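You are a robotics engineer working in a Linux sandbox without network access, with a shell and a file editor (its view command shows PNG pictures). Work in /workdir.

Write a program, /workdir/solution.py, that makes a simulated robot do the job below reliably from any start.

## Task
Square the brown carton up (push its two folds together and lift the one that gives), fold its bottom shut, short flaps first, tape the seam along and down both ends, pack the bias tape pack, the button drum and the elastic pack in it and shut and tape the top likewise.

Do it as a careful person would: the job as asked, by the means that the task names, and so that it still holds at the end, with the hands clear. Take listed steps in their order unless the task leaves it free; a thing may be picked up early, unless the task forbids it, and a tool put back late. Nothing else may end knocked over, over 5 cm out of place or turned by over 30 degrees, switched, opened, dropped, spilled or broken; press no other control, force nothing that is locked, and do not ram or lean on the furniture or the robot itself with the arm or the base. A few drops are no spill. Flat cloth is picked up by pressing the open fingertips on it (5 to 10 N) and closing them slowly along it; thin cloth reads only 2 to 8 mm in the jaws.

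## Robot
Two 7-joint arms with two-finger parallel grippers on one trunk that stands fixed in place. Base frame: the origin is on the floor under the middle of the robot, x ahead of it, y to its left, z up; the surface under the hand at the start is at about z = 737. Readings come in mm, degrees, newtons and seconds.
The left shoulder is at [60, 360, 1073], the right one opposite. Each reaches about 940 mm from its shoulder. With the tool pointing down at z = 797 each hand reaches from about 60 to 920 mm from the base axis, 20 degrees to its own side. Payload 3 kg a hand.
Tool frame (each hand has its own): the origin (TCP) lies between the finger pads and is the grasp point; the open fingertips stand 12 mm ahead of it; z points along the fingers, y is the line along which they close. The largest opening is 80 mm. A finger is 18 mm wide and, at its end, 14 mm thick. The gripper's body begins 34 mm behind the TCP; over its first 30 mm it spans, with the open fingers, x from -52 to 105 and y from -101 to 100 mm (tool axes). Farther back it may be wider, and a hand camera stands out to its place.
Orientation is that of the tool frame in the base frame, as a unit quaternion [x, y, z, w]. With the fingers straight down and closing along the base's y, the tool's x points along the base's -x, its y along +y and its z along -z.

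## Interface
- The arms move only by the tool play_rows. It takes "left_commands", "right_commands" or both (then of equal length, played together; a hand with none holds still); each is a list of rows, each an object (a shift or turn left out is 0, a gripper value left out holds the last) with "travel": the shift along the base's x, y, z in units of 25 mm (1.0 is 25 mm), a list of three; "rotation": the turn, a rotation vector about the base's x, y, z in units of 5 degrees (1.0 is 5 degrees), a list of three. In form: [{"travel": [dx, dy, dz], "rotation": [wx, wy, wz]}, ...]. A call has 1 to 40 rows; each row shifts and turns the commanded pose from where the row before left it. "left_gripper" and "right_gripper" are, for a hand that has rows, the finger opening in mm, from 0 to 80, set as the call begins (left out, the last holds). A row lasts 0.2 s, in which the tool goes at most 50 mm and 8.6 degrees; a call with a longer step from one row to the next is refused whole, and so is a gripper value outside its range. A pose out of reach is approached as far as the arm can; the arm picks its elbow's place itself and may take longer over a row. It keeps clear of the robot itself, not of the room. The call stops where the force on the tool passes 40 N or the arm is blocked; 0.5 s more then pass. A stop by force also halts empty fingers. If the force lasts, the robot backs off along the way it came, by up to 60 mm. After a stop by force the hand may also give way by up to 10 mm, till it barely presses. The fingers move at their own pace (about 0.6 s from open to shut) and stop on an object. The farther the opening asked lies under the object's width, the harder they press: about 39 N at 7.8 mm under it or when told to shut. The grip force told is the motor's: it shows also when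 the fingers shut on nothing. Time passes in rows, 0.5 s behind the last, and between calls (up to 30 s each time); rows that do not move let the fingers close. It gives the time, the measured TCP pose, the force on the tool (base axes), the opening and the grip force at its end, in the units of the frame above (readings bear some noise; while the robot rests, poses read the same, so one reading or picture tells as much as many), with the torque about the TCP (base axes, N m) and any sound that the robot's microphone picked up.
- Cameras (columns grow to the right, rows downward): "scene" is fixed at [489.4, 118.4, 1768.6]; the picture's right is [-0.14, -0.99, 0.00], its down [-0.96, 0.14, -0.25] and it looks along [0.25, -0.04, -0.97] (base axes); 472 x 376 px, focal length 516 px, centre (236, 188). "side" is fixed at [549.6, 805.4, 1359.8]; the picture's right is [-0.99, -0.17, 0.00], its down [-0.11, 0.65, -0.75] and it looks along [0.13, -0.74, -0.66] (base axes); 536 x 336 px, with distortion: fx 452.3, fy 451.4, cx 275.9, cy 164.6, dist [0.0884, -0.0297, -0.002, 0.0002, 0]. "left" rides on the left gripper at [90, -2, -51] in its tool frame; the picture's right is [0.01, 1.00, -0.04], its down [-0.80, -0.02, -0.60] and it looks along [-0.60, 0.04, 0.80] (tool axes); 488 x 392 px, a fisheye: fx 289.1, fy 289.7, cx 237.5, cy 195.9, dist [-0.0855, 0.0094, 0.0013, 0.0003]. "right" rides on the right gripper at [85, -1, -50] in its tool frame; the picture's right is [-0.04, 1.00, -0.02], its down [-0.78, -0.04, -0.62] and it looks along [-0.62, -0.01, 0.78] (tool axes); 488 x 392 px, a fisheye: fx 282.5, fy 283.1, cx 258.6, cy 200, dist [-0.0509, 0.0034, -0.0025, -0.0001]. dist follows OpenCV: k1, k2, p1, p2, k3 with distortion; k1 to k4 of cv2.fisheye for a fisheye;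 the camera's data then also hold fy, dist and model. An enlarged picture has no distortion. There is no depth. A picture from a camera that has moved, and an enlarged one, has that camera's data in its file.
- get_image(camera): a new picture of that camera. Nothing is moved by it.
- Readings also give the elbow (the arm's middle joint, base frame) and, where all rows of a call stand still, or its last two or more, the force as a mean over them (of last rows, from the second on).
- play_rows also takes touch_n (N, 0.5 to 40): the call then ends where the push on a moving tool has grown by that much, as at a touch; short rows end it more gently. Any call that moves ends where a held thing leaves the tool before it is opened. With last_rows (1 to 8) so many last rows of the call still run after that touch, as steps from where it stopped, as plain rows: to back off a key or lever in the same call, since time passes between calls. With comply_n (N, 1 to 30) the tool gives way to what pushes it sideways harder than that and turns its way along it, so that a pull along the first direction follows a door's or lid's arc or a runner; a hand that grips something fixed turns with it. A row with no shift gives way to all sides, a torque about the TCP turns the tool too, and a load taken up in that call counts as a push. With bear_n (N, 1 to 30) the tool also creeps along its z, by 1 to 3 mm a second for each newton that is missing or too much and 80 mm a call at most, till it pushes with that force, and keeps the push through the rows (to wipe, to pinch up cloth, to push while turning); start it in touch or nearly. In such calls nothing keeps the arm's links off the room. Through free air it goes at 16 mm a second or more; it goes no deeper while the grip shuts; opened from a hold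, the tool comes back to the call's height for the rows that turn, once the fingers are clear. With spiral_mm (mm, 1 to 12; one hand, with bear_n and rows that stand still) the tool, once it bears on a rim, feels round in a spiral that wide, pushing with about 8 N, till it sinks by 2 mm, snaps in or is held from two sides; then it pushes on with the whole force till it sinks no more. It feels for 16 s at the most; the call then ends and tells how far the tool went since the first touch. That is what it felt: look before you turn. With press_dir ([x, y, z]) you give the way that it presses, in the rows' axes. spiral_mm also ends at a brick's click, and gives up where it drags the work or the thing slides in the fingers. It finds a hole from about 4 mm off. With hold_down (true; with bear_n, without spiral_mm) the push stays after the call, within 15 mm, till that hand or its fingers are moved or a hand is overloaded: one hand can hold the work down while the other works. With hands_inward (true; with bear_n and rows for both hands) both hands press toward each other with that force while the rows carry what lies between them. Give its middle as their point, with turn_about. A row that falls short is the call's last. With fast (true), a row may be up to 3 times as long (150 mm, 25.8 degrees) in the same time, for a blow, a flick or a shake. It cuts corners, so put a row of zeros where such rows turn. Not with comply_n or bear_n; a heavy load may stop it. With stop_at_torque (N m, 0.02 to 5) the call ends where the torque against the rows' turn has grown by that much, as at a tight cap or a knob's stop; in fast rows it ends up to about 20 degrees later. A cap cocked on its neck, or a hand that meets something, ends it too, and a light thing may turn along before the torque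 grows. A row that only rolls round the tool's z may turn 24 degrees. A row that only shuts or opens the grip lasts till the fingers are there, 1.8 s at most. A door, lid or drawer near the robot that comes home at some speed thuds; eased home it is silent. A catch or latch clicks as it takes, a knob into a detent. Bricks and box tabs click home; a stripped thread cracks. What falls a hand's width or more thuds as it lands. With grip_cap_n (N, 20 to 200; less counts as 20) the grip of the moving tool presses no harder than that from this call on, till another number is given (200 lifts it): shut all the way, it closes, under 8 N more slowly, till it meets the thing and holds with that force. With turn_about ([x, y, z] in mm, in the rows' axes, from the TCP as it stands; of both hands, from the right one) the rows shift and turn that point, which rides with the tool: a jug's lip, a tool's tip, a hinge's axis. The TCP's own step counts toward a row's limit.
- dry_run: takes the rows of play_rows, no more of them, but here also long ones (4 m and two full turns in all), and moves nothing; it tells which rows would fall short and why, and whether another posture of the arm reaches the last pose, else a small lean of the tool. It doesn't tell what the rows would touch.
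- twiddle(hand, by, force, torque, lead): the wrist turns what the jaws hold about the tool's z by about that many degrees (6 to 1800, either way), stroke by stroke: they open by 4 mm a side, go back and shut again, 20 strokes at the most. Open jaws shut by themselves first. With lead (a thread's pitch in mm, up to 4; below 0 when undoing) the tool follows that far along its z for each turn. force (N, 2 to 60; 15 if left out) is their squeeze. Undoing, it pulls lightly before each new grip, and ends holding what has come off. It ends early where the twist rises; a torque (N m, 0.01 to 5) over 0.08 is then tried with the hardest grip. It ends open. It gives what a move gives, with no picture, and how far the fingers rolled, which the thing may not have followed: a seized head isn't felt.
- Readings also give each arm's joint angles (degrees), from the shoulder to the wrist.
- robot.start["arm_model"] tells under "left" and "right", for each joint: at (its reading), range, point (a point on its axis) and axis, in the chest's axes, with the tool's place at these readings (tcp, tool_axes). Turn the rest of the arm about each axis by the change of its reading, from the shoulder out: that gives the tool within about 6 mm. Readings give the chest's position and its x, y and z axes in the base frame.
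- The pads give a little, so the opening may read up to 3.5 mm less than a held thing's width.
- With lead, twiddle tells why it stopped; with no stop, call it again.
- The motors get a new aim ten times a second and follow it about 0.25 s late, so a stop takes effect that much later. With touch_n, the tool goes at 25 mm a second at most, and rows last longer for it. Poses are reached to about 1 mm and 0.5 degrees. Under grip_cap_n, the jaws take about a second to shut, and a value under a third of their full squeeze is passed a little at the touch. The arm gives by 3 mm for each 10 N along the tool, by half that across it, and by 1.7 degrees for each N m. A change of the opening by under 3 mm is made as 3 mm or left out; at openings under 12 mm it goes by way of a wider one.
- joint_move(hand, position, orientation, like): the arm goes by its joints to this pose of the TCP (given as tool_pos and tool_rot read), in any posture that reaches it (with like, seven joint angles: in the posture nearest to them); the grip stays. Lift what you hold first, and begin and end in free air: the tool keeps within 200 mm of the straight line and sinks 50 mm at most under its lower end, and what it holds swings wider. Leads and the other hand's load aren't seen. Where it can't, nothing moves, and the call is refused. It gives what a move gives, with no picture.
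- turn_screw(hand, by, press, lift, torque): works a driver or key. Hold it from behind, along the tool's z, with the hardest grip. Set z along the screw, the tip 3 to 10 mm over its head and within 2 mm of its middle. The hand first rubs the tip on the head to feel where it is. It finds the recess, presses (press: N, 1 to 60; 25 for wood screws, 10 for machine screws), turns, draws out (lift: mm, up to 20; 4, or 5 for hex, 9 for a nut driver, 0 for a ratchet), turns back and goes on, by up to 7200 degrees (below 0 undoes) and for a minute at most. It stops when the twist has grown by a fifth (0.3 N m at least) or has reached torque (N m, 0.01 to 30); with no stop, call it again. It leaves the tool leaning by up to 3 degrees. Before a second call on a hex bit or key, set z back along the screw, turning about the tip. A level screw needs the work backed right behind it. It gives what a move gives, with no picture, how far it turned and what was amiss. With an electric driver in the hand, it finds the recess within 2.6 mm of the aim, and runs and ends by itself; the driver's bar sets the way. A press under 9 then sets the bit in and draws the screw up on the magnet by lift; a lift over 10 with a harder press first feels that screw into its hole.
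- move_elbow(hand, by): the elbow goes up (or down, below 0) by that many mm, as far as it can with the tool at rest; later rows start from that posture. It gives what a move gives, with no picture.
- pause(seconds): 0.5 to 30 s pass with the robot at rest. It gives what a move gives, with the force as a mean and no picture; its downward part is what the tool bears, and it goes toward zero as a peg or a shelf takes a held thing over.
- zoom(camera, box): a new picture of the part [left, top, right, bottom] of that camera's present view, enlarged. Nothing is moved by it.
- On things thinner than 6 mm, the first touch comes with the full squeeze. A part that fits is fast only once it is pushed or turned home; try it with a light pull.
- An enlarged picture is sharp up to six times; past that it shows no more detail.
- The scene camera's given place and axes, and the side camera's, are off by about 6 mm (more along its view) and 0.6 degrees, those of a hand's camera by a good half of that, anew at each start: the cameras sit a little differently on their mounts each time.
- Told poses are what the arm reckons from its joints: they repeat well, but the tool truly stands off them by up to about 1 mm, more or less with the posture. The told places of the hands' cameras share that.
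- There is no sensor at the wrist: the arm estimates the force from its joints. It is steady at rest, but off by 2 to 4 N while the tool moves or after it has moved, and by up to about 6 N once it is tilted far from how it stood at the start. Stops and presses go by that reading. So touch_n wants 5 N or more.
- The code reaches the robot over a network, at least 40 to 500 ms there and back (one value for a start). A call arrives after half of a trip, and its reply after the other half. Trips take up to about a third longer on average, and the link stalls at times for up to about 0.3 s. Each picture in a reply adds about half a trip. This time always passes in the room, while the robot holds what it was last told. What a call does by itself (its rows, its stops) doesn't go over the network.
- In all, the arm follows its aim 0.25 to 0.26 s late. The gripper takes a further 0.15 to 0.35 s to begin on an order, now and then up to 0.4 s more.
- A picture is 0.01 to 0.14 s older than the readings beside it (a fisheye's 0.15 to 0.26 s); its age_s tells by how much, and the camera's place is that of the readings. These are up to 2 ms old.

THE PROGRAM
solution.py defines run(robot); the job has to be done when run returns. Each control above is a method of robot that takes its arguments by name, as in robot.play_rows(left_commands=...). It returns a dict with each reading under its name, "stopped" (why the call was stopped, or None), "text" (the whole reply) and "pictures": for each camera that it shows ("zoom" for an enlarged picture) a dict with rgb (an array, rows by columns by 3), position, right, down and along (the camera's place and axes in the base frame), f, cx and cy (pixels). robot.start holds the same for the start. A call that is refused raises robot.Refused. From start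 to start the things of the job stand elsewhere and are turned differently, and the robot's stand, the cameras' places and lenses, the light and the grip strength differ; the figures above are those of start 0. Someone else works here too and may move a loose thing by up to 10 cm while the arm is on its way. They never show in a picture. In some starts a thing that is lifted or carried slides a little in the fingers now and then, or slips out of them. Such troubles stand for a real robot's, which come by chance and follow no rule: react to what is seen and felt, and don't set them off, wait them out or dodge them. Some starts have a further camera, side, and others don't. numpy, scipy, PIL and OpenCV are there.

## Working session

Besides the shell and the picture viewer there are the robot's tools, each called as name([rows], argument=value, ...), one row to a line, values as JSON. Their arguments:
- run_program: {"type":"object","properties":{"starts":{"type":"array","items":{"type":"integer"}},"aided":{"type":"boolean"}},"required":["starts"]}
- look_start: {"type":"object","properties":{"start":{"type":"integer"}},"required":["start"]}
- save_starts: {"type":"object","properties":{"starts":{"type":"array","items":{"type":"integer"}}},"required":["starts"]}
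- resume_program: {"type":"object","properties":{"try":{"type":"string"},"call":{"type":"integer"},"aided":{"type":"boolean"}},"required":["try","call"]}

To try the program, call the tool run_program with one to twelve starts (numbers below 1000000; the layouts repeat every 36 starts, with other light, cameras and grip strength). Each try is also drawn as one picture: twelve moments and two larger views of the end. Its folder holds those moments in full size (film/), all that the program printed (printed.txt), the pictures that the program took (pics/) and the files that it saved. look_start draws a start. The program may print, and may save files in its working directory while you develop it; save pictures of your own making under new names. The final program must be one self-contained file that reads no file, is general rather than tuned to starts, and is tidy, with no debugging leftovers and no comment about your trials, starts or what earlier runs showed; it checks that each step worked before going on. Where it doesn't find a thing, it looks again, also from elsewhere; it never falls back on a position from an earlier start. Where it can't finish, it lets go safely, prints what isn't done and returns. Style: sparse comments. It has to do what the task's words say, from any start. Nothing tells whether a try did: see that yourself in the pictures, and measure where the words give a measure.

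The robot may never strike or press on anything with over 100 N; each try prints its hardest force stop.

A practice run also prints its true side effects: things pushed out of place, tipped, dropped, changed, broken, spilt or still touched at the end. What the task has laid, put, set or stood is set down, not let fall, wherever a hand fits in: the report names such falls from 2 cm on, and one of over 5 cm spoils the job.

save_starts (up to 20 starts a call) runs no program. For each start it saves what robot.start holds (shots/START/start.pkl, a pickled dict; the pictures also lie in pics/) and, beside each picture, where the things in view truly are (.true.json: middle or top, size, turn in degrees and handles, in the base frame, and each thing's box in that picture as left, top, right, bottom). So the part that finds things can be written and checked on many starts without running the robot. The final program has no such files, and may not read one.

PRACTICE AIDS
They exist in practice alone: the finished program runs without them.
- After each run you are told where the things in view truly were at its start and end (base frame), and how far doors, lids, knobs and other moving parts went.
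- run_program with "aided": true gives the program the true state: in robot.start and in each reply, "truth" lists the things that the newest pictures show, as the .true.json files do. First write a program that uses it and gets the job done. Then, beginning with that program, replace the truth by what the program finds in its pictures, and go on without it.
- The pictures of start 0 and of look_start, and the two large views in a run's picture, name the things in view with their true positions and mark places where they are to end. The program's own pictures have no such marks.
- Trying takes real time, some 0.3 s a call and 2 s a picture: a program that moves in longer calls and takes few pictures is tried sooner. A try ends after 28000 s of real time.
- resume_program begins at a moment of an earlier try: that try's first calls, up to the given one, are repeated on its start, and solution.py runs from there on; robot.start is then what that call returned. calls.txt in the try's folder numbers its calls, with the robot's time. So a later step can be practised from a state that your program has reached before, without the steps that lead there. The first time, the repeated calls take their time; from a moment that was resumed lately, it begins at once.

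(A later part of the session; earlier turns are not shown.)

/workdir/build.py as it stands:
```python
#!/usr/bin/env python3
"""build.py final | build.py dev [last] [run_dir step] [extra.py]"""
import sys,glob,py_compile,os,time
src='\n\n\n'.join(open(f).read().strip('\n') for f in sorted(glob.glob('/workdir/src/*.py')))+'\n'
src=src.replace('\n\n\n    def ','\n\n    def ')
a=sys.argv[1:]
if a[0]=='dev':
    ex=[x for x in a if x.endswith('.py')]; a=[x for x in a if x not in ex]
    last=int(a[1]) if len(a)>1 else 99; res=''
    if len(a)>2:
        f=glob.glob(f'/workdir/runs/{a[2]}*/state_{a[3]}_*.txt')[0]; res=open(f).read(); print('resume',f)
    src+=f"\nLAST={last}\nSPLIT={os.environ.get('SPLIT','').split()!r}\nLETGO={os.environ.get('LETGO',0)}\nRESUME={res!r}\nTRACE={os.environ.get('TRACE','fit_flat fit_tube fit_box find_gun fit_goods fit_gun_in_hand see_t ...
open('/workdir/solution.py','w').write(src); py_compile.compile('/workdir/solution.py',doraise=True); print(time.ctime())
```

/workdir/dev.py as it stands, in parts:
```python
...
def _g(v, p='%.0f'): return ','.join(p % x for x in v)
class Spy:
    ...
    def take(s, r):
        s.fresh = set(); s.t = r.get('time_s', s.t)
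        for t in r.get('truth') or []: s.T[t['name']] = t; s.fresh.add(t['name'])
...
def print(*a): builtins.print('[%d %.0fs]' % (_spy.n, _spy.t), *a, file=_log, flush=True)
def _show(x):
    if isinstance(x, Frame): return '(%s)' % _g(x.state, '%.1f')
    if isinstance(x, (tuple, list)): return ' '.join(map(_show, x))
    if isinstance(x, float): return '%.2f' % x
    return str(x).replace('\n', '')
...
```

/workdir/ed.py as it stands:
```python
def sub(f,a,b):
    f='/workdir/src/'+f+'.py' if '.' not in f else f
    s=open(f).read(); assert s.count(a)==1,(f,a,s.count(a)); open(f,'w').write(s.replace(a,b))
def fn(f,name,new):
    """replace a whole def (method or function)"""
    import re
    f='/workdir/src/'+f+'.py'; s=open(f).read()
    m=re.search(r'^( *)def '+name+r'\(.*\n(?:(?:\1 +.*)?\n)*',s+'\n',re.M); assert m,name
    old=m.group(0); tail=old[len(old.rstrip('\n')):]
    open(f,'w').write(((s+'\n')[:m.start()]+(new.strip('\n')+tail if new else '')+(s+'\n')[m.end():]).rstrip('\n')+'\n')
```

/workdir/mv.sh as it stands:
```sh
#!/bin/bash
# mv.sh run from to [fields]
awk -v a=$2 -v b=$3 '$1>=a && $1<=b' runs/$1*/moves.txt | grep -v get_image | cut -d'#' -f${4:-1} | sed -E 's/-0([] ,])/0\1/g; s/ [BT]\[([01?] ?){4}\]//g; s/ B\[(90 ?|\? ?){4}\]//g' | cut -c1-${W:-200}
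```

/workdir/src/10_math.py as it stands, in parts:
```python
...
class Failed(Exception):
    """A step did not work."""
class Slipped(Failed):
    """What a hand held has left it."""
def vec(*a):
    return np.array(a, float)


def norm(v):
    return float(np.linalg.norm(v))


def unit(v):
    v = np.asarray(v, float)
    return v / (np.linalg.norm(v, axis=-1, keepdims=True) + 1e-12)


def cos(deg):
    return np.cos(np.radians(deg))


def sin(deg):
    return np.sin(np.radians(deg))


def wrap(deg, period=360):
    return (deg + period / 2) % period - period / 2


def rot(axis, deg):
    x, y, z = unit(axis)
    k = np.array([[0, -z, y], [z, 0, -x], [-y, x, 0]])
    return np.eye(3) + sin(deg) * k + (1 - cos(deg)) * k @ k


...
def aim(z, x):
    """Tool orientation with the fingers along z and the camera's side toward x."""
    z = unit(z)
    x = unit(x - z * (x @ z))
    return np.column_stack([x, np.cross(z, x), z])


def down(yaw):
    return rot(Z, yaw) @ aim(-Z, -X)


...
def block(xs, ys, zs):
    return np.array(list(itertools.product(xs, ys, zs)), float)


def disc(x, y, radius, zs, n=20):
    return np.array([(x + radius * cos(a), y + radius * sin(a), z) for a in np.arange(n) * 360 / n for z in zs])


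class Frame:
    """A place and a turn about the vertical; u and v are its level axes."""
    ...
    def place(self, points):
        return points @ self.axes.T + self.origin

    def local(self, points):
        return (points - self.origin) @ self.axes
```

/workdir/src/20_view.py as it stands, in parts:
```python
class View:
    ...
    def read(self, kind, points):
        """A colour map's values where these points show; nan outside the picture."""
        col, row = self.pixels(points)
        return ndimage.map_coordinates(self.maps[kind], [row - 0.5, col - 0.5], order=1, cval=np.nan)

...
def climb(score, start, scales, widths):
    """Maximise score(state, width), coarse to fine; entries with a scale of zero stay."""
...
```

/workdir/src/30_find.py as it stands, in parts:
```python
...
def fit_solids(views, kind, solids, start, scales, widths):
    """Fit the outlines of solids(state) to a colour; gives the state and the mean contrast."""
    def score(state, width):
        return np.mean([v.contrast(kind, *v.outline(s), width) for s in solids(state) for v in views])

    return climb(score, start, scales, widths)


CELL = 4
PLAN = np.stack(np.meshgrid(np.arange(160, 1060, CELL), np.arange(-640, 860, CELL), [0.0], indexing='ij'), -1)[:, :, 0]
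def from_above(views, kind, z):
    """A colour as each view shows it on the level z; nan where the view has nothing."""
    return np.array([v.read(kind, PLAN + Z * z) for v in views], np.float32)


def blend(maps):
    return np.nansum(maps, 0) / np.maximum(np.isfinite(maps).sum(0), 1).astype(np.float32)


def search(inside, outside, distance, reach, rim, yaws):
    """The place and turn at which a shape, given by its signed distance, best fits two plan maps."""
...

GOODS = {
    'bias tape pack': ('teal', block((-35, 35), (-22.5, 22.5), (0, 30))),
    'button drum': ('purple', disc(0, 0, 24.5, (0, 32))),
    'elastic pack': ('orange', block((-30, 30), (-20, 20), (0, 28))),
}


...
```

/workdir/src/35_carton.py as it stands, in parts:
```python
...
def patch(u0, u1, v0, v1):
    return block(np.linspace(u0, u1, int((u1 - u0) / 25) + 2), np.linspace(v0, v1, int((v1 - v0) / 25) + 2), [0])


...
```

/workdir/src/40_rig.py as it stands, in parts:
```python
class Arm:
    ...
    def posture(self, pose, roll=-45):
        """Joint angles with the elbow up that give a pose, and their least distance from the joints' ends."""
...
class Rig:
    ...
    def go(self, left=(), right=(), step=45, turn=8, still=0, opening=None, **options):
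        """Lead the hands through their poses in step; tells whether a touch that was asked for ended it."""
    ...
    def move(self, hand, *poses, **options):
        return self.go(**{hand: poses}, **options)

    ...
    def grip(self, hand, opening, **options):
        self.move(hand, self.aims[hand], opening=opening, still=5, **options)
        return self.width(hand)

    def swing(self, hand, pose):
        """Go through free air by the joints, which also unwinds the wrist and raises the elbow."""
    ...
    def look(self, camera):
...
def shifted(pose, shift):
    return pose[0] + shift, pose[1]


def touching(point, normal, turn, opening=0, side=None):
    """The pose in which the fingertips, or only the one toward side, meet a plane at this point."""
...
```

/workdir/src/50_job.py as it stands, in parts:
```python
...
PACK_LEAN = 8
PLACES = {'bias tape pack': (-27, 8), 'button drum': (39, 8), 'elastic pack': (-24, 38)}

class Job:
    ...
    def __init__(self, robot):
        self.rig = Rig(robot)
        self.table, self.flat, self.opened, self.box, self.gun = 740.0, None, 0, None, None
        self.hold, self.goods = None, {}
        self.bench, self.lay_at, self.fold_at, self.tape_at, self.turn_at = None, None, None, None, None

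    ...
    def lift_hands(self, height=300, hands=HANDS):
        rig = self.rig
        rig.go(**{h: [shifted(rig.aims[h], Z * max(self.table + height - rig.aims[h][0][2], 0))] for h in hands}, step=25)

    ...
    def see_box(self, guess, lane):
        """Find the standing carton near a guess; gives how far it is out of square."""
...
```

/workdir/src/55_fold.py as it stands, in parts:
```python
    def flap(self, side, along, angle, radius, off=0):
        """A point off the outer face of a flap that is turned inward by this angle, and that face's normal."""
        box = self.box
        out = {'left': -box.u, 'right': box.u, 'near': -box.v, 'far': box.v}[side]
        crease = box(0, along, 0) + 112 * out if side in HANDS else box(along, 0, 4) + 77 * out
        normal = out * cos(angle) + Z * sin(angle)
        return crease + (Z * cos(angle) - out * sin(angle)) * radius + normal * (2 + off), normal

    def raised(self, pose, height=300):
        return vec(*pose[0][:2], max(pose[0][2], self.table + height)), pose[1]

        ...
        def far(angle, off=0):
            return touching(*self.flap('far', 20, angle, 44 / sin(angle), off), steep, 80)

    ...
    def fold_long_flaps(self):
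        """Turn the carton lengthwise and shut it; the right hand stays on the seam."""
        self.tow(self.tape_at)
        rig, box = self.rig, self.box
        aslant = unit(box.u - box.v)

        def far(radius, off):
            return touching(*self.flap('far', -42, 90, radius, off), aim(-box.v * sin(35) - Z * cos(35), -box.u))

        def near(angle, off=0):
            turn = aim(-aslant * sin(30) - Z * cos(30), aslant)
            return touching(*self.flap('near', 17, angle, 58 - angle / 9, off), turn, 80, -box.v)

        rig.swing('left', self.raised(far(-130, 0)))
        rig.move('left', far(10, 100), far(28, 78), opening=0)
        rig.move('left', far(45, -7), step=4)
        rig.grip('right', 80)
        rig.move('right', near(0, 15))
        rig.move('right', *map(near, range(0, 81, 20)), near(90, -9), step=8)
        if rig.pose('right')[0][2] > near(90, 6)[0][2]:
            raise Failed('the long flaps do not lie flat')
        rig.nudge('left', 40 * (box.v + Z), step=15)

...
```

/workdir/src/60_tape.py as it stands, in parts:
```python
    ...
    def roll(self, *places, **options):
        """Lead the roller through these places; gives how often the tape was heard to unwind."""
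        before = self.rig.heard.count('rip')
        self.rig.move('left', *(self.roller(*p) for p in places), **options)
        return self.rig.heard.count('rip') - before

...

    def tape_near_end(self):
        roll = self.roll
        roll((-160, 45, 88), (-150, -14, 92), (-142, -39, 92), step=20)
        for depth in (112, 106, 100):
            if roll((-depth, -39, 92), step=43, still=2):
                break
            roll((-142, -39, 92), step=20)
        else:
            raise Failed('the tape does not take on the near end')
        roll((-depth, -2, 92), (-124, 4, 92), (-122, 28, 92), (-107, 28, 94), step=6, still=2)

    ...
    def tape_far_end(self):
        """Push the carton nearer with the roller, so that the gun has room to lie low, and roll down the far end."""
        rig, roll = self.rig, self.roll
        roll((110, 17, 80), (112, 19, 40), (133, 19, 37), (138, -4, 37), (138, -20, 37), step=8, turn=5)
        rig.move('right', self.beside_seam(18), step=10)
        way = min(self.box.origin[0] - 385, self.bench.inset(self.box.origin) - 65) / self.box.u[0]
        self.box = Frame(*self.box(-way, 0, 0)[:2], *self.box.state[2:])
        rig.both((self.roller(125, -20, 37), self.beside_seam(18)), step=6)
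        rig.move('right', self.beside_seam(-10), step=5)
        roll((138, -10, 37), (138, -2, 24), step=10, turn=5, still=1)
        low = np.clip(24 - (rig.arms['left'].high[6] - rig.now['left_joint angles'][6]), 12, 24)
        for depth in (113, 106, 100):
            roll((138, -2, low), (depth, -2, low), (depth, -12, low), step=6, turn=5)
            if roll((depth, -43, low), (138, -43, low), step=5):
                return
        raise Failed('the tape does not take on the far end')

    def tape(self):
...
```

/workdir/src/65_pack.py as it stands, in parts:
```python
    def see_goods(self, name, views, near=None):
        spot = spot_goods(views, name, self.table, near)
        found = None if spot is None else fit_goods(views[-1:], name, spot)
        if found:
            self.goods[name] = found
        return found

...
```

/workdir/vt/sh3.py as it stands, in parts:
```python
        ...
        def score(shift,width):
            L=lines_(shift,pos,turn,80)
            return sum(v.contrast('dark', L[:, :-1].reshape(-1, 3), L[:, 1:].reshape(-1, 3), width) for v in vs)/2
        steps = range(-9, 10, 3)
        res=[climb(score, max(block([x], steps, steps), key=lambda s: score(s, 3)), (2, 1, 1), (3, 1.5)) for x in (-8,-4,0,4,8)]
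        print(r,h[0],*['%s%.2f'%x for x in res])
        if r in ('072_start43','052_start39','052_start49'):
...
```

View /workdir/m.png

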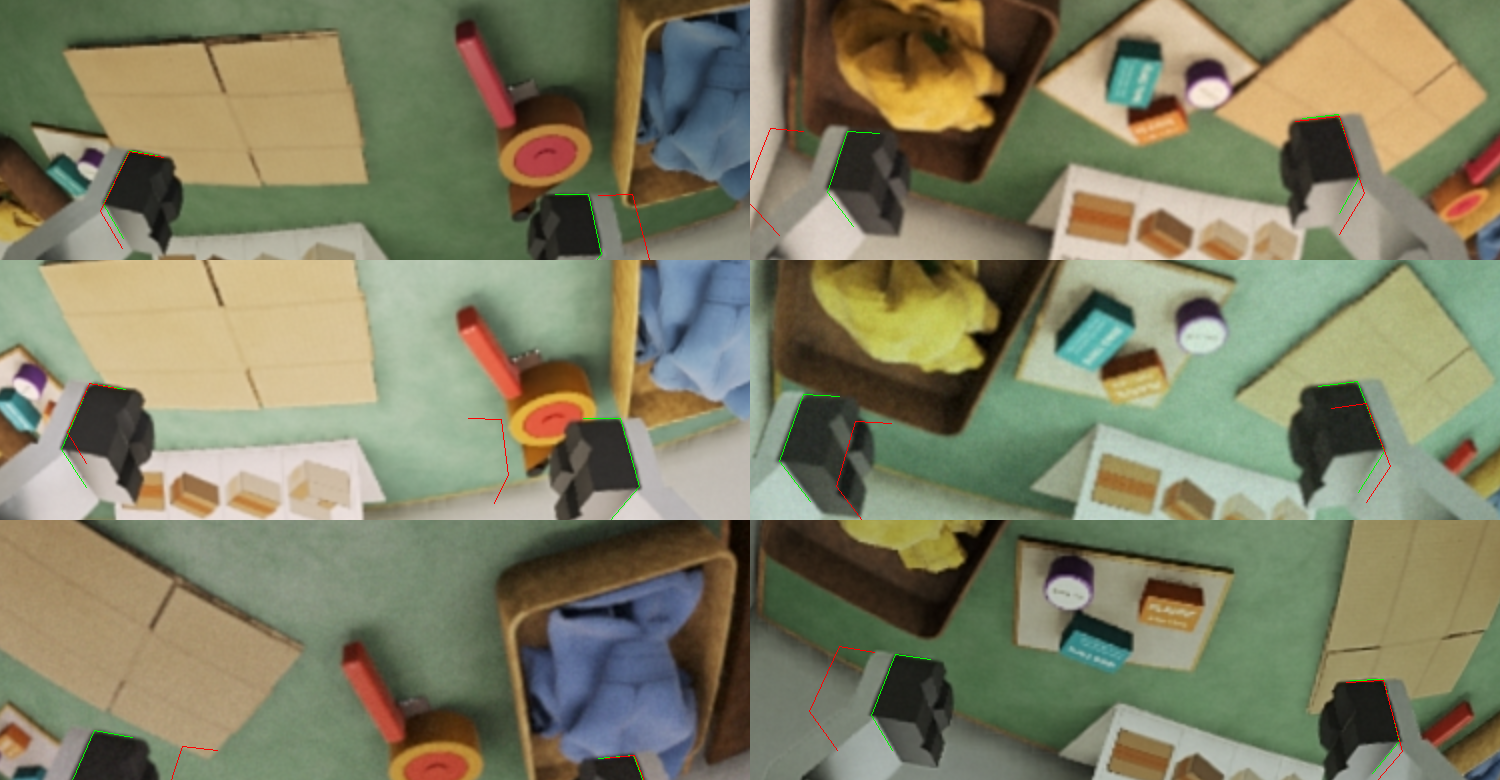

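```bash
cd /workdir && python3 - <<'E'
from ed import *
sub('30_find',"""    steps = range(-9, 10, 3)
    return climb(score, max(block([0], steps, steps), key=lambda s: score(s, 3)), (2, 1, 1), (3, 1.5))[0]
""","""    steps = range(-12, 13, 3)
    starts = [max(block([x], steps, steps), key=lambda s: score(s, 3)) for x in range(-10, 11, 4)]
    return max((climb(score, start, (2, 1, 1), (3, 1.5)) for start in starts), key=lambda f: f[1])[0]
""")
E
./mv.sh 072_start37 98 126 1,4 | sed -E 's/ R [-0-9,]+ F[-0-9,]+ w[0-9]+//' ; ./mv.sh 072_start37 237 275 1 | cut -c1-190; cat exp/t0.py
```

```text
98 fetch_gun L 544,370,782 F-1,-1,2 w56 W87 T[? 0 -2 3] box 549,94,873 y14 t90  # 
99 fetch_gun L 544,370,782 F-1,-1,2 w30 W87 T[? 0 -2 3] box 549,94,873 y14 t90  # c-38,17,19 h51,0,-10 piv18 pry10 M-5,-4,-12
100 fetch_gun L 562,376,782 F-1,0,0 w30 W87 T[? 0 -2 3] box 549,94,873 y14 t90  # c-26,18,15 h63,2,-14 piv18 pry10 M13,-5,12
101 fetch_gun L 561,376,781 F-1,0,0 w22 W87 T[? 0 -2 3] box 549,94,873 y14 t90  # c-27,18,14 h62,1,-15 piv18 pry11 M31,5,8
102 fetch_gun L 562,376,932 F0,1,-3 w22 W87 T[? 0 -2 3] box 549,94,873 y14 t90  # c-25,17,16 h61,0,-17 piv21 pry10 M36,18,-1
103 roll L 445,367,1041 F1,0,-3 w22 W87 T[? 0 -2 3] box 549,94,873 y14 t90  # c-26,18,16 h62,0,-18 piv21 pry10 M1,-5,9
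104 roll L 486,308,1037 F0,-1,-4 w22 W87 T[? 0 -2 3] box 549,94,873 y14 t90  # c-26,17,16 h61,0,-18 piv21 pry11 M10,28,-10
105 roll L 512,196,1037 F-1,2,-4 w22 W87 T[? 0 -2 3] box 549,94,873 y14 t90  # c-28,17,13 h63,0,-11 piv15 pry11 M12,27,-15
106 roll L 450,197,1137 F0,0,-5 w22 W87 T[? 0 -2 3] box 549,94,873 y14 t90  # c-29,18,13 h62,0,-11 piv15 pry11 M2,46,-24
107 roll L 374,52,1052 F0,0,-4 w22 W87 T[? 0 -2 3] box 549,94,873 y14 t90  # c-28,17,13 h62,0,-12 piv15 pry11 M3,31,-21
108 roll L 403,58,1052 F-5,0,-5 w23 W87 T[? 0 -2 3] box 550,94,873 y14 t90 heard: rip # c-27,19,12 h62,-4,-10 piv14 pry14 M16,49,-75
109 roll L 403,59,1118 F-1,-1,-4 w22 W87 T[? 0 -2 3] box 550,94,873 y14 t90  # c-30,18,13 h61,0,-11 piv15 pry11 M-4,52,-24
110 roll L 402,59,1108 F-2,0,4 w22 W87 T[? 0 -2 3] box 550,94,873 y14 t90 heard: snap, rip # c-29,17,14 h61,-1,-10 piv15 pry11 M39,44,-7
111 roll L 457,71,1108 F-4,0,6 w22 W87 T[? 0 -2 3] box 550,94,873 y14 t90 heard: rip, rip # c-29,17,13 h61,0,-10 piv15 pry10 M34,65,21
112 tape_seam L 458,72,1108 F-3,0,6 w22 W87 T[? 0 -1 3] box 550,93,873 y14 t90  # c-29,18,13 h61,0,-10 piv15 pry11 M38,73,23
113 tape_seam L 458,72,1108 F-2,0,5 w22 W87 T[? 0 -1 2] box 550,92,873 y14 t90  # c-29,18,13 h61,0,-10 piv15 pry11 M32,68,26
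114 tape_seam L 458,72,1108 F-2,0,4 w22 W87 T[? 0 -1 2] box 550,92,873 y14 t90  # c-29,18,13 h61,0,-10 piv15 pry11 M35,71,29
115 roll L 623,111,1110 F-4,-1,6 w22 W87 T[? 0 -1 2] box 550,92,873 y14 t90 heard: rip, rip, rip, rip # c-30,18,13 h61,0,-10 piv15 pry11 M32,61,9
116 roll L 801,153,1032 F0,0,-4 w22 W88 T[? 0 -1 2] box 550,92,873 y14 t90  # c-29,17,13 h61,0,-10 piv14 pry10 M-13,44,10
117 tape_far_end L 801,153,1031 F-1,-1,-5 w22 W88 T[? 0 0 2] box 550,92,873 y14 t90  # c-30,18,13 h61,0,-10 piv14 pry11 M-19,42,12
118 tape_far_end L 621,109,1031 F-1,1,-6 w22 W88 T[? 0 0 2] box 382,56,873 y14 t90  # c-29,18,13 h61,0,-11 piv15 pry11 M-34,45,7
119 tape_far_end L 621,109,1032 F0,1,-5 w22 W88 T[? 0 0 2] box 383,56,873 y14 t90  # c-29,17,13 h61,0,-11 piv15 pry10 M-23,37,17
120 roll L 660,119,1020 F-2,-1,-5 w22 W88 T[? 0 0 2] box 383,56,873 y14 t90  # c-30,17,13 h61,0,-11 piv15 pry10 M-52,58,7
121 roll L 646,115,993 F3,0,-4 w24 W88 T[? 0 0 2] box 384,56,873 y14 t90 heard: rip # c-30,14,14 h62,6,-12 piv16 pry5 M-12,70,27
122 roll L 669,121,962 F-1,0,-4 w24 W88 box 384,56,873 y14 t90 heard: rip # c-30,14,13 h61,6,-11 piv15 pry5 M-38,27,27
123 roll L 599,104,1048 F-1,-2,-5 w22 W88 box 384,56,873 y14 t90 heard: snap # c-29,17,13 h61,0,-11 piv15 pry10 M10,42,-6
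124 tape L 600,104,1048 F0,-1,-4 w22 W88 box 384,56,873 y14 t90  # c-29,17,14 h61,0,-11 piv16 pry10 M10,36,-16
125 tape L 600,104,1048 F-2,0,-4 w22 W88 box 384,56,873 y14 t90  # c-30,17,13 h61,0,-11 piv15 pry10 M9,47,-13
126 roll L 442,364,1040 F1,0,-3 w22 W88 box 384,56,873 y14 t90  # c-27,18,17 h59,0,-17 piv22 pry11 M8,19,-6
237 fold_short_flaps L 428,287,1067 F-3,-2,-1 w60 R 471,-161,1047 F1,-1,-1 w55 W88 T[0 0 0 -64] box 470,73,799 y90 t90  
238 fold_short_flaps L 428,287,1067 F-1,-1,0 w60 R 438,-164,1067 F2,-2,0 w55 W88 T[0 0 0 -64] box 470,73,799 y90 t90  
239 fold_short_flaps L 431,207,858 F-1,1,-1 w0 R 437,-86,921 F1,-1,-1 w40 W88 T[0 0 0 -64] box 470,73,799 y90 t90  
240 fold_short_flaps L 431,201,859 F-1,2,-2 w0 R 436,-9,860 F0,-5,7 w40 W88 T[90 2 0 -64] box 471,76,799 y90 t90  
241 fold_short_flaps L 430,211,920 F0,1,-1 w0 R 436,-9,860 F0,-4,6 w40 W88 T[90 2 0 -64] box 471,76,799 y90 t90  
242 fold_short_flaps L 432,161,853 F-1,-1,13 w0 R 436,-9,860 F0,-5,7 w40 W88 T[90 99 0 -64] box 471,76,799 y90 t90  
243 fold_short_flaps L 432,161,853 F-1,-1,12 w0 R 434,39,868 F0,-1,1 w40 W88 T[82 99 0 -64] box 471,76,799 y90 t90  
244 fold_short_flaps L 432,161,853 F-1,0,12 w0 R 434,39,868 F1,-1,1 w80 W88 T[78 99 0 -64] box 471,76,799 y90 t90  
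245 fold_short_flaps L 432,161,853 F-1,-1,12 w0 R 433,74,860 F2,0,1 w80 W88 T[90 100 0 -64] box 471,76,799 y90 t90  
246 fold_short_flaps L 431,243,892 F-1,-1,-1 w0 R 433,74,861 F1,-1,2 w80 W88 T[89 89 0 -64] box 471,76,799 y90 t90  
247 fold_short_flaps L 599,236,875 F-1,0,-1 w64 R 433,74,861 F1,-1,2 w80 W88 T[89 89 0 -64] box 471,76,799 y90 t90  
248 fold_short_flaps L 601,169,876 F-1,0,-2 w64 R 433,74,861 F2,0,1 w80 W88 T[89 89 0 -64] box 471,76,799 y90 t90  
249 pinch L 601,169,875 F0,0,-2 w3 R 433,74,861 F0,-2,2 w80 W88 T[89 89 0 -66] box 470,76,800 y90 t90  
250 fold_short_flaps L 498,168,880 F1,3,1 w3 R 433,74,861 F1,-3,2 w80 W88 T[89 89 0 59] box 471,74,799 y90 t90  
251 fold_short_flaps L 498,166,880 F-1,-1,0 w3 R 516,56,892 F1,-1,-1 w80 W88 T[86 89 0 59] box 471,73,800 y90 t90  
252 fold_short_flaps L 502,166,886 F-1,-1,0 w22 R 517,56,894 F3,-1,2 w80 W88 T[85 89 0 53] box 470,72,799 y90 t90  
253 fold_short_flaps L 500,234,886 F0,-1,-1 w22 R 517,56,894 F3,-1,2 w80 W88 T[85 89 0 53] box 470,72,799 y90 t90  
254 fold_short_flaps L 500,233,886 F0,-1,-1 w22 R 506,56,864 F1,-4,11 w80 W88 T[90 90 0 90] box 466,72,799 y90 t90  
255 fold_short_flaps L 545,334,1047 F-1,0,-1 w22 R 514,55,972 F1,-1,-1 w80 W88 T[76 88 0 21] box 460,71,799 y91 t90  
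256 take_near_flap L 544,334,1048 F1,0,-1 w22 R 396,-6,967 F2,0,-3 w44 W88 T[76 88 0 21] box 460,71,799 y91 t90  
257 take_near_flap L 544,334,1048 F1,0,0 w22 R 396,-6,913 F2,0,-1 w44 W88 T[76 88 0 21] box 460,71,799 y91 t90  
258 pinch L 544,334,1048 F0,0,0 w22 R 396,-6,913 F2,0,-2 w3 W88 T[76 88 0 21] box 472,70,799 y91 t90  
259 tow L 544,334,1048 F1,0,1 w22 R 644,33,913 F0,-3,0 w3 W88 T[76 88 0 20] box 554,90,799 y-166 t90  
260 fold_long_flaps L 460,277,1047 F0,2,-1 w22 R 644,34,913 F2,-2,-1 w3 W88 T[75 88 0 20] box 554,90,799 y-166 t90  
261 fold_long_flaps L 498,123,948 F0,0,-1 w0 R 644,33,914 F2,0,0 w3 W88 T[75 88 0 20] box 554,90,800 y-166 t90  
262 fold_long_flaps L 502,112,928 F1,-1,8 w9 R 644,34,914 F1,0,-1 w3 W87 T[74 88 0 19] box 554,90,800 y-166 t90 stopped in row 12 (left hand): the force on the tool passed its limit at 49 N 
def tsetup(job, box=(529.5,54,10,919.5)):
    global rl, rig, st
    rig=job.rig; job.box=Frame(*box); job.hold=vec(0,0,33),rot(Y,-8)@down(0)
    def st(t):
        P,R=rig.pose('left'); G=R@job.hold[1].T; b=job.box
        snd=rig.heard; rig.heard=''
        print(t,'r',_g(b.local(P+G@(GUN_ROLLER-job.hold[0]))),'F',_g(rig.force('left')@b.axes,'%.1f'),'M%.2f'%(vec(*rig.now['left_ft_torque'])@b.v),'w',rig.width('left'),_spy.inhand(rig.now).split(' M')[0].split(' h')[-1],'rip'*snd.count('rip'),'SNAP'*snd.count('snap'),_spy.truth().split('box')[-1].split(' t9')[0])
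    def rl(*ps,**k):
        for p in ps: rig.move('left',job.roller(*p),**{'step':6,'turn':5,'still':2,**k}); st(p)
```

```bash
cd /workdir && python3 - <<'E'
from ed import *
fn('60_tape','tape_near_end','''
    def tape_wall(self, side, heights, steep, step):
        """Roll along an end wall bit by bit, and press again, deeper, where the tape is not heard to take."""
        taken = 0
        for w in heights:
            run_up = []
            for depth in (112, 106, 99):
                if self.roll(*run_up, (side * depth, w, steep), step=step, still=2):
                    taken += 1
                    break
                run_up = [(side * 140, w, steep)] * 2
        if taken < 2:
            raise Failed('the tape does not take on an end of the carton')

    def tape_near_end(self):
        self.roll((-160, 45, 88), (-150, -14, 92), (-142, -39, 92), step=20)
        self.tape_wall(-1, (-39, -22, -3), 92, 43)
        self.roll((-124, 4, 92), (-122, 28, 92), (-107, 28, 94), step=6, still=2)
''')
sub('60_tape',"""        for depth in (113, 106, 100):
            roll((138, -2, low), (depth, -2, low), (depth, -12, low), step=6, turn=5)
            if roll((depth, -43, low), (138, -43, low), step=5):
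                return
        raise Failed('the tape does not take on the far end')
""","""        roll((136, -2, low), turn=5)
        self.tape_wall(1, (-2, -22, -40), low, 7)
        roll((116, -44, low), (138, -44, low), step=5)
""")
sub('55_fold',"""        def far(radius, off):
            return touching(*self.flap('far', -42, 90, radius, off), aim(-box.v * sin(35) - Z * cos(35), -box.u))
""","""        def far(angle, radius, off=0):
            return touching(*self.flap('far', -42, angle, radius, off), aim(-box.v * sin(35) - Z * cos(35), -box.u))
""")
sub('55_fold',"""        rig.swing('left', self.raised(far(-130, 0)))
        rig.move('left', far(10, 100), far(28, 78), opening=0)
        rig.move('left', far(45, -7), step=4)
""","""        rig.swing('left', self.raised(far(90, -130)))
        rig.move('left', far(0, 110, 40), far(0, 62, 12), opening=0)
        rig.move('left', far(15, 60), far(35, 56), far(55, 51), far(75, 47), far(90, 45, -7), step=5)
""")
sub('50_job',"'button drum': (39, 8)","'button drum': (39, 14)")
E
grep -n "def pack" -A14 src/65_pack.py >/dev/null; ./build.py dev 99 072_start37 13
```

```text
resume /workdir/runs/072_start37/state_13_258.txt
Mon Jan  4 13:43:19 2027
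```

resume_program(try="072_start37", call=258, aided=true)

```text
start 37: the program ran to its end; ended at 576 s after 4 calls; force stops 7, the hardest at 54 N; side effects: tape gun on the floor; post carton front bottom is still touched; picture: runs/073_start37/film.png
truly, at the start (base frame, mm): brown carton middle [611.0, 144.0, 749.0], turned -97.0 degrees; bias tape pack middle [610.0, -323.0, 774.0], turned -122.0 degrees; brown carton inside top [567.0, 149.0, 825.0], turned -97.0 degrees; button drum middle [553.0, -251.0, 775.0], turned 112.0 degrees; elastic pack middle [667.0, -256.0, 773.0], turned 54.0 degrees; red tape gun middle [578.0, 400.0, 776.0], turned 20.0 degrees; brown carton left wall middle [615.0, 178.0, 755.0], turned to 2.0 degrees (shut 90.0, open 0.0); brown carton left bottom flap middle [531.0, 188.0, 755.0], turned to 0.0 degrees (shut 90.0, open 0.0); brown carton left top flap middle [700.0, 169.0, 755.0], turned to 0.0 degrees (shut 90.0, open 0.0); brown carton front bottom flap middle [523.0, 154.0, 749.0], turned to 0.0 degrees (shut 90.0, open 0.0); brown carton front top flap middle [700.0, 133.0, 749.0], turned to 0.0 degrees (shut 90.0, open 0.0); order board middle [614.0, -286.0, 753.0], turned -92.0 degrees; brown carton back wall middle [594.0, -5.0, 758.0], turned to 178.0 degrees (shut 90.0, open 0.0); brown carton back bottom flap middle [506.0, 5.0, 758.0], turned to 0.0 degrees (shut 90.0, open 0.0); carton leaflet middle [874.0, 40.0, 880.0], turned -100.0 degrees; small yellow t-shirt middle [473.0, -529.0, 797.0], its own corners (two of the hem, then the upper outer ends) [[484.0, -608.0, 767.0], [470.0, -536.0, 767.0], [568.0, -473.0, 767.0], [401.0, -590.0, 767.0]], the middle of its top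 edge [490.0, -444.0, 771.0], 20% lying open
truly, at the end (base frame, mm): brown carton middle [545.0, 57.0, 873.0], turned 7.0 degrees; bias tape pack middle [610.0, -323.0, 774.0], turned -122.0 degrees; brown carton inside top [536.0, 133.0, 918.0], turned 7.0 degrees; button drum middle [553.0, -251.0, 775.0], turned 112.0 degrees; elastic pack middle [667.0, -256.0, 773.0], turned 54.0 degrees; brown carton right bottom flap middle [612.0, 144.0, 921.0], turned to 88.8 degrees (shut 90.0, open 0.0); brown carton right wall middle [650.0, 147.0, 873.0], turned to 87.4 degrees (shut 90.0, open 0.0); brown carton front bottom flap middle [541.0, 92.0, 937.0], turned to 69.6 degrees (shut 90.0, open 0.0); brown carton front top flap middle [546.0, 53.0, 785.0], turned to -5.0 degrees (shut 90.0, open 0.0); brown carton right top flap middle [651.0, 147.0, 788.0], turned to -1.2 degrees (shut 90.0, open 0.0); brown carton back bottom flap middle [536.0, 180.0, 947.0], turned to 52.5 degrees (shut 90.0, open 0.0); brown carton left bottom flap middle [466.0, 122.0, 921.0], turned to 89.1 degrees (shut 90.0, open 0.0); brown carton back wall middle [532.0, 210.0, 873.0], turned to 92.6 degrees (shut 90.0, open 0.0); brown carton left wall middle [428.0, 119.0, 873.0], turned to 87.4 degrees (shut 90.0, open 0.0); carton leaflet middle [874.0, 40.0, 880.0], turned -100.0 degrees; brown carton back top flap middle [533.0, 206.0, 785.0], turned to 5.5 degrees (shut 90.0, open 0.0)
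truly, parts that move: brown carton left wall turns from 90 (shut) to 0 (open) degrees: 2 at the start, 2 to 90.9 on the way, 87.4 at the end; brown carton left bottom flap turns from 90 (shut) to 0 (open) degrees: 0 at the start, 0 to 99.6 on the way, 89.1 at the end; brown carton left top flap turns from 90 (shut) to 0 (open) degrees: 0 at the start, 0 to 1.5 on the way, 1.3 at the end; brown carton front bottom flap turns from 90 (shut) to 0 (open) degrees: 0 at the start, -0.3 to 90.3 on the way, 69.6 at the end; brown carton front top flap turns from 90 (shut) to 0 (open) degrees: 0 at the start, -16.8 to 7.6 on the way, -5 at the end; brown carton back wall turns from 90 (shut) to 0 (open) degrees: 178 at the start, 89.2 to 178 on the way, 92.6 at the end; brown carton back bottom flap turns from 90 (shut) to 0 (open) degrees: 0 at the start, -0.6 to 90.3 on the way, 52.5 at the end; brown carton back top flap turns from 90 (shut) to 0 (open) degrees: 0 at the start, -1.2 to 11.7 on the way, 5.5 at the end
```

View /workdir/runs/073_start37/film.png

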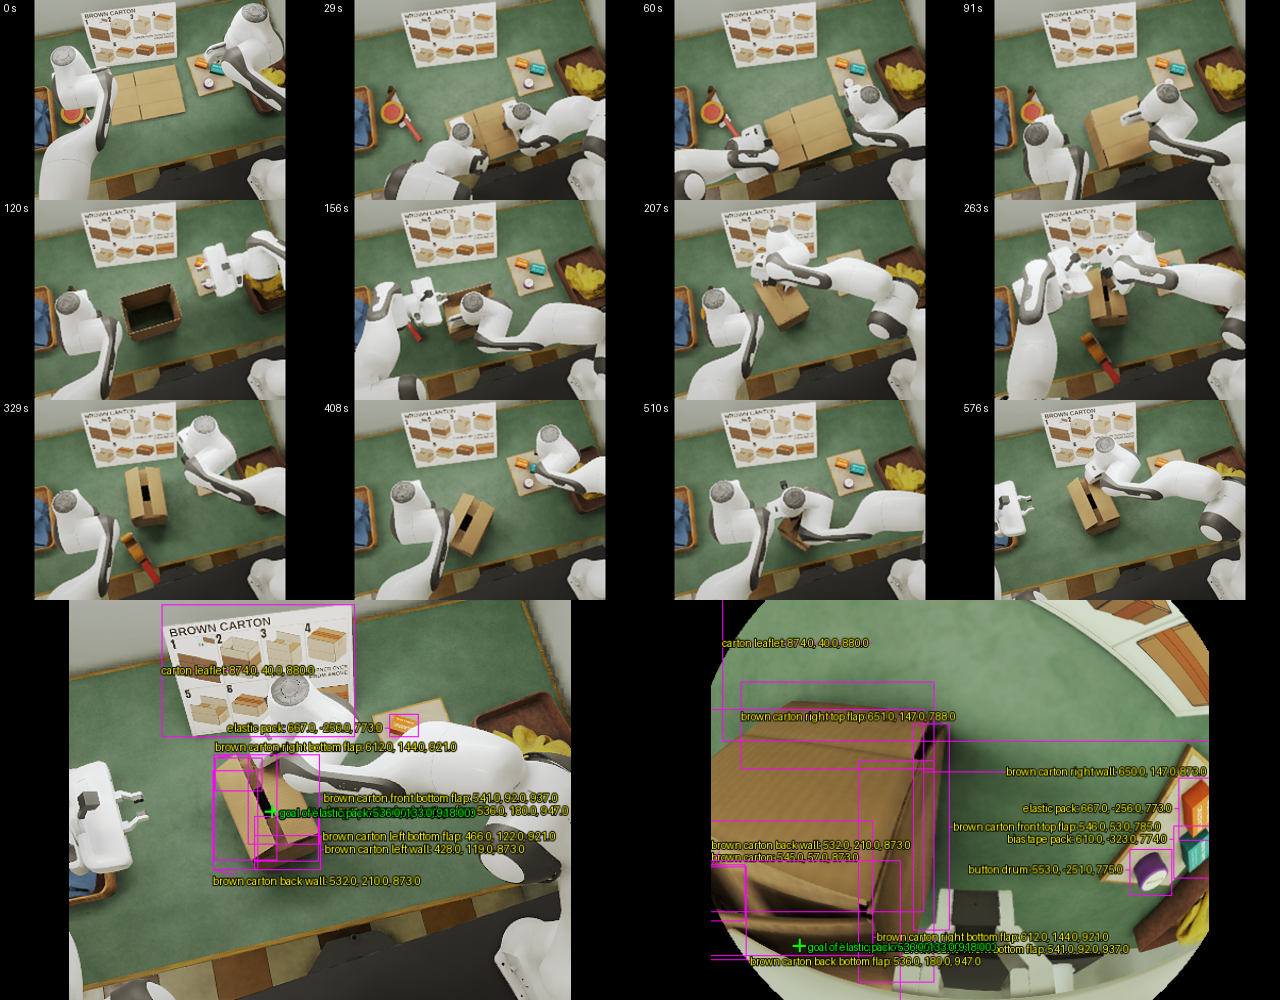

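```bash
cd /workdir && cat runs/073*/printed.txt | head; cat runs/073*/log.txt | cut -c1-200; paste <(cut -c1-22 runs/072_start37/calls.txt) <(cut -c1-120 runs/073*/calls.txt) | sed -n '1,3p;20p;60p;88,135p' | awk '{print $1,$2,$6,$9,$10,$11,$12}' | tr '\n' ';'
```

```text
[258 571s] DIVERGED left [ 542.8  335.8 1047.2] [ 547.1  354.6 1103.9]
[258 571s] DIVERGED right [396.3  -5.5 912.7] [403.3 -68.4 994.3]
[259 575s] FAILED 13 fold the long top flaps Slipped('the flap slipped from the fingers') W87 B[89 89 69 52] T[1 ? -5 5] box 538,134,873 y7 t90 tow:850 < fold_long_flaps:855
1 2.2 2.2    ;2 3.2 3.2    ;3 3.3 3.3    ;20 30.0 30.0    ;60 130.5 131.1    ;88 201.6 203.3    ;89 203.6 204.5    ;90 206.4 206.7    ;91 207.4 207.7    ;92 207.5 207.8    ;93 210.6 210.7    ;94 213.8 213.2    ;95 214.9 214.3    ;96 215.0 214.4    ;97 217.5 216.9    ;98 220.1 219.5    ;99 222.2 221.7    ;100 223.8 223.2    ;101 226.0 225.4    ;102 228.9 227.6    ;103 231.5 230.3    ;104 236.3 234.1    ;105 239.2 237.1    ;106 241.2 239.6    ;107 245.0 243.2    ;108 246.2 244.4    ;109 250.6 248.8    ;110 252.3 250.5    ;111 254.9 253.1    ;112 256.0 254.2    ;113 257.8 256.0    ;114 259.6 258.1    ;115 264.8 263.2    ;116 271.6 270.0    ;117 272.8 271.2    ;118 279.5 278.0    ;119 281.3 279.8    ;120 283.3 281.8    ;121 286.1 284.5    ;122 289.1 287.5    ;123 292.1 290.5    ;124 293.2 291.7    ;125 294.6 293.1    ;126 300.6 299.1    ;127 303.3 301.0    ;128 306.1 303.0    ;129 309.0 305.6    ;130 311.9 308.0    ;131 313.7 309.8    ;132 315.5 311.6    ;133 319.0 314.9    ;134 325.4 321.3    ;135 326.6 322.5    ;
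```

```bash
cd /workdir && ./mv.sh 056 0 999 1,4 | sed -E 's/ R [-0-9,]+ F[-0-9,]+ w[0-9]+//' | head -8; python3 - <<'E'
from ed import *
sub('30_find',"""GOODS = {
    'bias tape pack': ('teal', block((-35, 35), (-22.5, 22.5), (0, 30))),
    'button drum': ('purple', disc(0, 0, 24.5, (0, 32))),
    'elastic pack': ('orange', block((-30, 30), (-20, 20), (0, 28))),
}
""","""def brick(*size):
    \"\"\"A box on each of its faces, the largest first.\"\"\"
    return [block((-size[a] / 2, size[a] / 2), (-size[b] / 2, size[b] / 2), (0, size[c])) for a, b, c in ((0, 1, 2), (0, 2, 1), (1, 2, 0))]


GOODS = {
    'bias tape pack': ('teal', brick(70, 45, 30)),
    'button drum': ('purple', [disc(0, 0, 24.5, (0, 32)), disc(0, 24.5, 24.5, (-16, 16))[:, (0, 2, 1)]]),
    'elastic pack': ('orange', brick(60, 40, 28)),
}
""")
fn('30_find','spot_goods','''
def spot_goods(view, name, z, near, within):
    """The rough place of one of the goods, by its colour."""
    colour = blend(from_above([view], GOODS[name][0], z + 30))
    region = np.float32(np.linalg.norm((PLAN - near)[..., :2], axis=2) < within)
    quality, x, y, _ = search(colour * region, (1 - colour)**2,
                              lambda u, v: np.interp(np.hypot(u, v), (0, 26, 55, 99), (-9, 0, CELL, 48)), 84, 30, [0])
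    return vec(x, y, z) if quality > 0.12 else None
''')
fn('30_find','fit_goods','''
def fit_goods(views, name, spot, tumbled):
    """The foot and the turn of one of the goods, and its shape as it lies."""
    kind, shapes = GOODS[name]
    around = np.nanmean(views[-1].read('table', spot + disc(0, 0, 55, [0], 36)))
    foot = spot[2] + (0 if around > 0.75 else 11)

    def fit(shape, state, free_size, widths):
        length, width, _ = np.ptp(shape, axis=0)
        return fit_solids(views, kind, lambda s: [Frame(*s[:3], foot).place(shape * (1 + 0.08 * np.tanh(s[3])))],
                          state, (1, 1, 3 * (length > width + 5), 0.3 * free_size), widths)

    found, best = None, 0.25
    for shape in shapes if tumbled else shapes[:1]:
        state, _ = max((fit(shape, (*spot[:2], yaw, 0), False, (12, 6)) for yaw in range(0, 180, 45)), key=lambda f: f[1])
        state, quality = fit(shape, state, True, (5, 3))
        if quality > best:
            found, best = (Frame(*state[:3], foot), shape * (1 + 0.08 * np.tanh(state[3]))), quality + 0.02
    return found
''')
open('/workdir/src/65_pack.py','w').write('''    def see_goods(self, name, views, near, within):
        spot = spot_goods(views[-1], name, self.table, near, within)
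        found = None if spot is None else fit_goods(views, name, spot, name in self.tumbled)
        if found:
            self.goods[name] = found
        return found

    def find_goods(self, name):
        """Find one of the goods and those still to be packed after it; gives the picture that shows it."""
        rig, box = self.rig, self.box.at(self.table)
        for pose in ((vec(430, -250, self.table + 350), down(25)), (box(0, 10, 330), down(0) @ rot(Y, 22)),
                     (vec(560, -180, self.table + 330), down(60)), (vec(400, -60, self.table + 380), down(-30) @ rot(Y, 15))):
            self.veer(pose)
            view = rig.look('right')
            if self.see_goods(name, [view], rig.arms['right'].shoulder, 890):
                for other in list(GOODS)[list(GOODS).index(name) + 1:]:
                    self.see_goods(other, [view], self.goods[name][0].origin, 230)
                return view
            self.tumbled.add(name)
        raise Failed(f'the {name} is not in sight')

    def goods_grasp(self, name):
        """The best pose that the right arm can take on one of the goods, its opening and its lean."""
        foot, shape = self.goods[name]
        length, width, height = np.ptp(shape, axis=0)
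        others = np.vstack([f.place(patch(*np.sort(s, 0)[[0, -1], :2].T.ravel()) * (1 if len(s) == 8 else 0.85))
                            for n, (f, s) in self.goods.items() if n != name] + [-1000 * X])
        body = np.vstack([patch(-30, 30, -105, 105), patch(-60, 110, -45, 45)]) - 60 * Z
        opening, away = min(width + 20, 80), unit((foot.origin - self.tape_at.origin) * Y)
        yaws = [(a + b, b) for a in (0, 180) for b in (0, -12, 12, -24, 24)] if length > width + 5 else [(a, 0) for a in range(0, 360, 15)]
        choices = []
        for (yaw, twist), lean, cant in itertools.product(yaws, (PACK_LEAN, 20, 33), (0, -8, 8)):
            at = Frame(*foot.origin[:2], foot.yaw + yaw, foot.origin[2])
            point = foot(cos(yaw - twist) * min(length - width, 25) * 0.72 * (twist == 0 and length > 55), 0, height + 1 - lean / 8)
            turn = rot(at.u, cant) @ aim(at.u * sin(lean) - Z * cos(lean), at.u)
            near = abs((others - point) @ at.axes)
            tight = np.clip(np.minimum(20 - near[:, 0], opening / 2 + 20 - near[:, 1]), 0, 15).max()
            tight += np.maximum((118, 90) - abs(self.box.local(point + body @ turn.T))[:, :2], 0).min(1).max()
            low = abs(at.v @ away) * (8 - cant * np.sign(at.v @ away))
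            cost = 8 * tight + 3 * low + abs(cant) + 2 * abs(twist) + 8 * (lean - PACK_LEAN) - 6 * at.u[0]
            choices.append((cost, (point, turn), min(opening + abs(twist) / 2, 80), lean))
        for _, pose, opening, lean in sorted(choices, key=lambda c: c[0]):
            if self.rig.arms['right'].posture(pose)[1] > 9:
                return pose, opening, lean
        raise Failed(f'the {name} is out of reach')

    def veer(self, pose, **options):
        """Take the right hand, pointing down, to a pose the way round that its wrist allows."""
        (a, start), (b, end) = self.rig.aims['right'], pose
        first, last = (70 + wrap(np.degrees(np.arctan2(-r[1, 0], -r[0, 0])) - 70) for r in (start, end))
        halfway = [((a + b) / 2, down((first + last) / 2))] if abs(last - first) > 120 else []
        self.rig.move('right', *halfway, pose, **options)

    def pick(self, name, far_view):
        """Grip one of the goods and lift it; gives the hand's lean and where the hand is on it."""
        rig = self.rig
        for _ in range(4):
            before = self.goods[name][0].origin
            pose, opening, _ = self.goods_grasp(name)
            self.veer(self.raised(pose, 240), opening=opening)
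            rig.move('right', shifted(pose, Z * 105))
            if not self.see_goods(name, [far_view] * (name in self.tumbled) + [rig.look('right')], before, 200):
                raise Failed(f'the {name} is no longer there')
            fine, opening, lean = self.goods_grasp(name)
            if norm(self.goods[name][0].origin - before) < 20:
                break
        self.veer(shifted(fine, Z * 90), opening=opening)
        rig.move('right', shifted(fine, Z * 32), step=20, still=1)
        if rig.move('right', fine, step=4, touch_n=9) and rig.pose('right')[0][2] > fine[0][2] + 4:
            raise Failed(f'the hand met something above the {name}')
        (foot, shape), at = self.goods[name], rig.pose('right')[0]
        if abs(rig.grip('right', 0, grip_cap_n=20) + 1.5 - np.ptp(shape[:, 1])) > 8:
            rig.grip('right', opening)
            raise Failed(f'the fingers missed the {name}')
        self.taken_at = rig.pose('right')
        rig.move('right', self.raised(rig.aims['right'], 200 + np.ptp(shape[:, 2])), step=25)
        return lean, norm((at - foot.origin)[:2]), at[2] - foot.origin[2]

    def set_down(self, pose, above, early=17):
        """Lower what the right hand holds from this far above a pose until it stands, at most so early, and let go."""
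        rig = self.rig
        self.veer(self.raised(pose, rig.aims['right'][0][2] - self.table), step=35)
        rig.move('right', shifted(pose, Z * above), step=25, still=1)
        for push in (8, 10):
            if rig.width('right') < 15:
                raise Slipped('the hand is empty')
            if rig.pose('right')[0][2] > pose[0][2] + 14:
                rig.move('right', shifted(pose, -Z * 3), step=5, touch_n=push)
        if rig.pose('right')[0][2] > pose[0][2] + early:
            raise Failed('the hand met something on its way down')
        rig.grip('right', rig.width('right') + 14)
        self.taken_at = None
        rig.move('right', self.raised(rig.aims['right'], 230), step=20)

    def put_back(self):
        self.lift_hands(250, ['right'])
        if self.taken_at and self.rig.width('right') > 15:
            self.set_down(self.taken_at, 40)
        self.taken_at = None

    def pack(self, name):
        for _ in range(6):
            try:
                if self.stow(name):
                    del self.goods[name]
                    return self.see_box(self.box, 0)
            except Failed as trouble:
                print(f'Packing the {name} stopped:', trouble)
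                if isinstance(trouble, Slipped) or 'missed' in str(trouble):
                    self.tumbled.add(name)
                self.put_back()
                self.see_box(self.box, 0)
        raise Failed(f'the {name} could not be packed')

    def stow(self, name):
        """Put one of the goods into the carton, or first nearer if it is far; tells whether it is in."""
        view, box = self.find_goods(name), self.box.at(self.table)
        if (abs(box.local(self.goods[name][0].origin)[:2]) < (105, 70)).all():
            return True
        lean, ahead, height = self.pick(name, view)
        if lean > PACK_LEAN:
            foot, (pos, turn) = self.goods[name][0], self.taken_at
            spot = self.bench.spot(patch(-45, 45, -45, 45), Frame(520, -220, 0, self.table), range(380, 641, 20),
                                   np.arange(-420, box.origin[1] - 240, 20), [0], 70)
            self.set_down((pos + spot.origin - foot.origin, turn), 40)
            return False
        v, floor = PLACES[name]
        self.set_down((box(0, max(v + ahead, -6), floor + height), aim(box.v * sin(lean) - Z * cos(lean), box.v)),
                      185 - floor, 95 - floor - height)
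        return True
''')
sub('50_job',"self.hold, self.goods = None, {}","self.hold, self.taken_at, self.goods, self.tumbled = None, None, {}, set()")
sub('/workdir/dev.py',"    if isinstance(x, float)","    if isinstance(x, np.ndarray) and x.ndim == 2: return _g(np.ptp(x, axis=0))\n    if isinstance(x, float)")
E
./build.py dev
```

```text
101 roll L 374,32,1056 F0,-1,-5 w22 W87 T[0 0 -2 3] box 530,55,873 y10 t90  # c-28,18,12 h62,0,-14 piv17 pry11 M-12,37,-0
102 roll L 389,34,1056 F0,-1,-6 w22 W87 T[0 0 -2 3] box 530,55,873 y10 t90  # c-28,18,13 h62,0,-14 piv16 pry10 M6,54,-7
103 roll L 388,34,1056 F-1,0,-4 w22 W87 T[0 0 -1 2] box 531,55,873 y10 t90 heard: rip # c-29,17,13 h61,0,-13 piv16 pry10 M-1,30,-8
104 roll L 381,32,1116 F-2,-1,-5 w22 W87 T[0 0 -1 2] box 531,55,873 y10 t90  # c-28,17,12 h62,0,-13 piv15 pry11 M20,64,-20
105  L 380,32,1107 F-2,0,4 w22 W87 T[0 0 -1 2] box 531,55,873 y10 t90 heard: rip # c-28,18,13 h61,0,-13 piv16 pry11 M34,53,17
106  L 436,42,1106 F-3,-1,8 w22 W87 T[0 0 -1 2] box 531,55,873 y10 t90 heard: rip, rip # c-28,18,12 h61,0,-14 piv16 pry11 M35,36,21
107  L 437,42,1106 F-3,-1,8 w22 W87 T[0 0 -1 2] box 531,54,873 y10 t90  # c-28,17,12 h61,0,-14 piv16 pry10 M36,38,24
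108  L 437,42,1106 F-3,-1,8 w22 W87 T[0 0 -1 2] box 531,54,873 y10 t90  # c-28,17,12 h61,0,-14 piv16 pry10 M41,36,23
Mon Jan  4 13:58:22 2027
```

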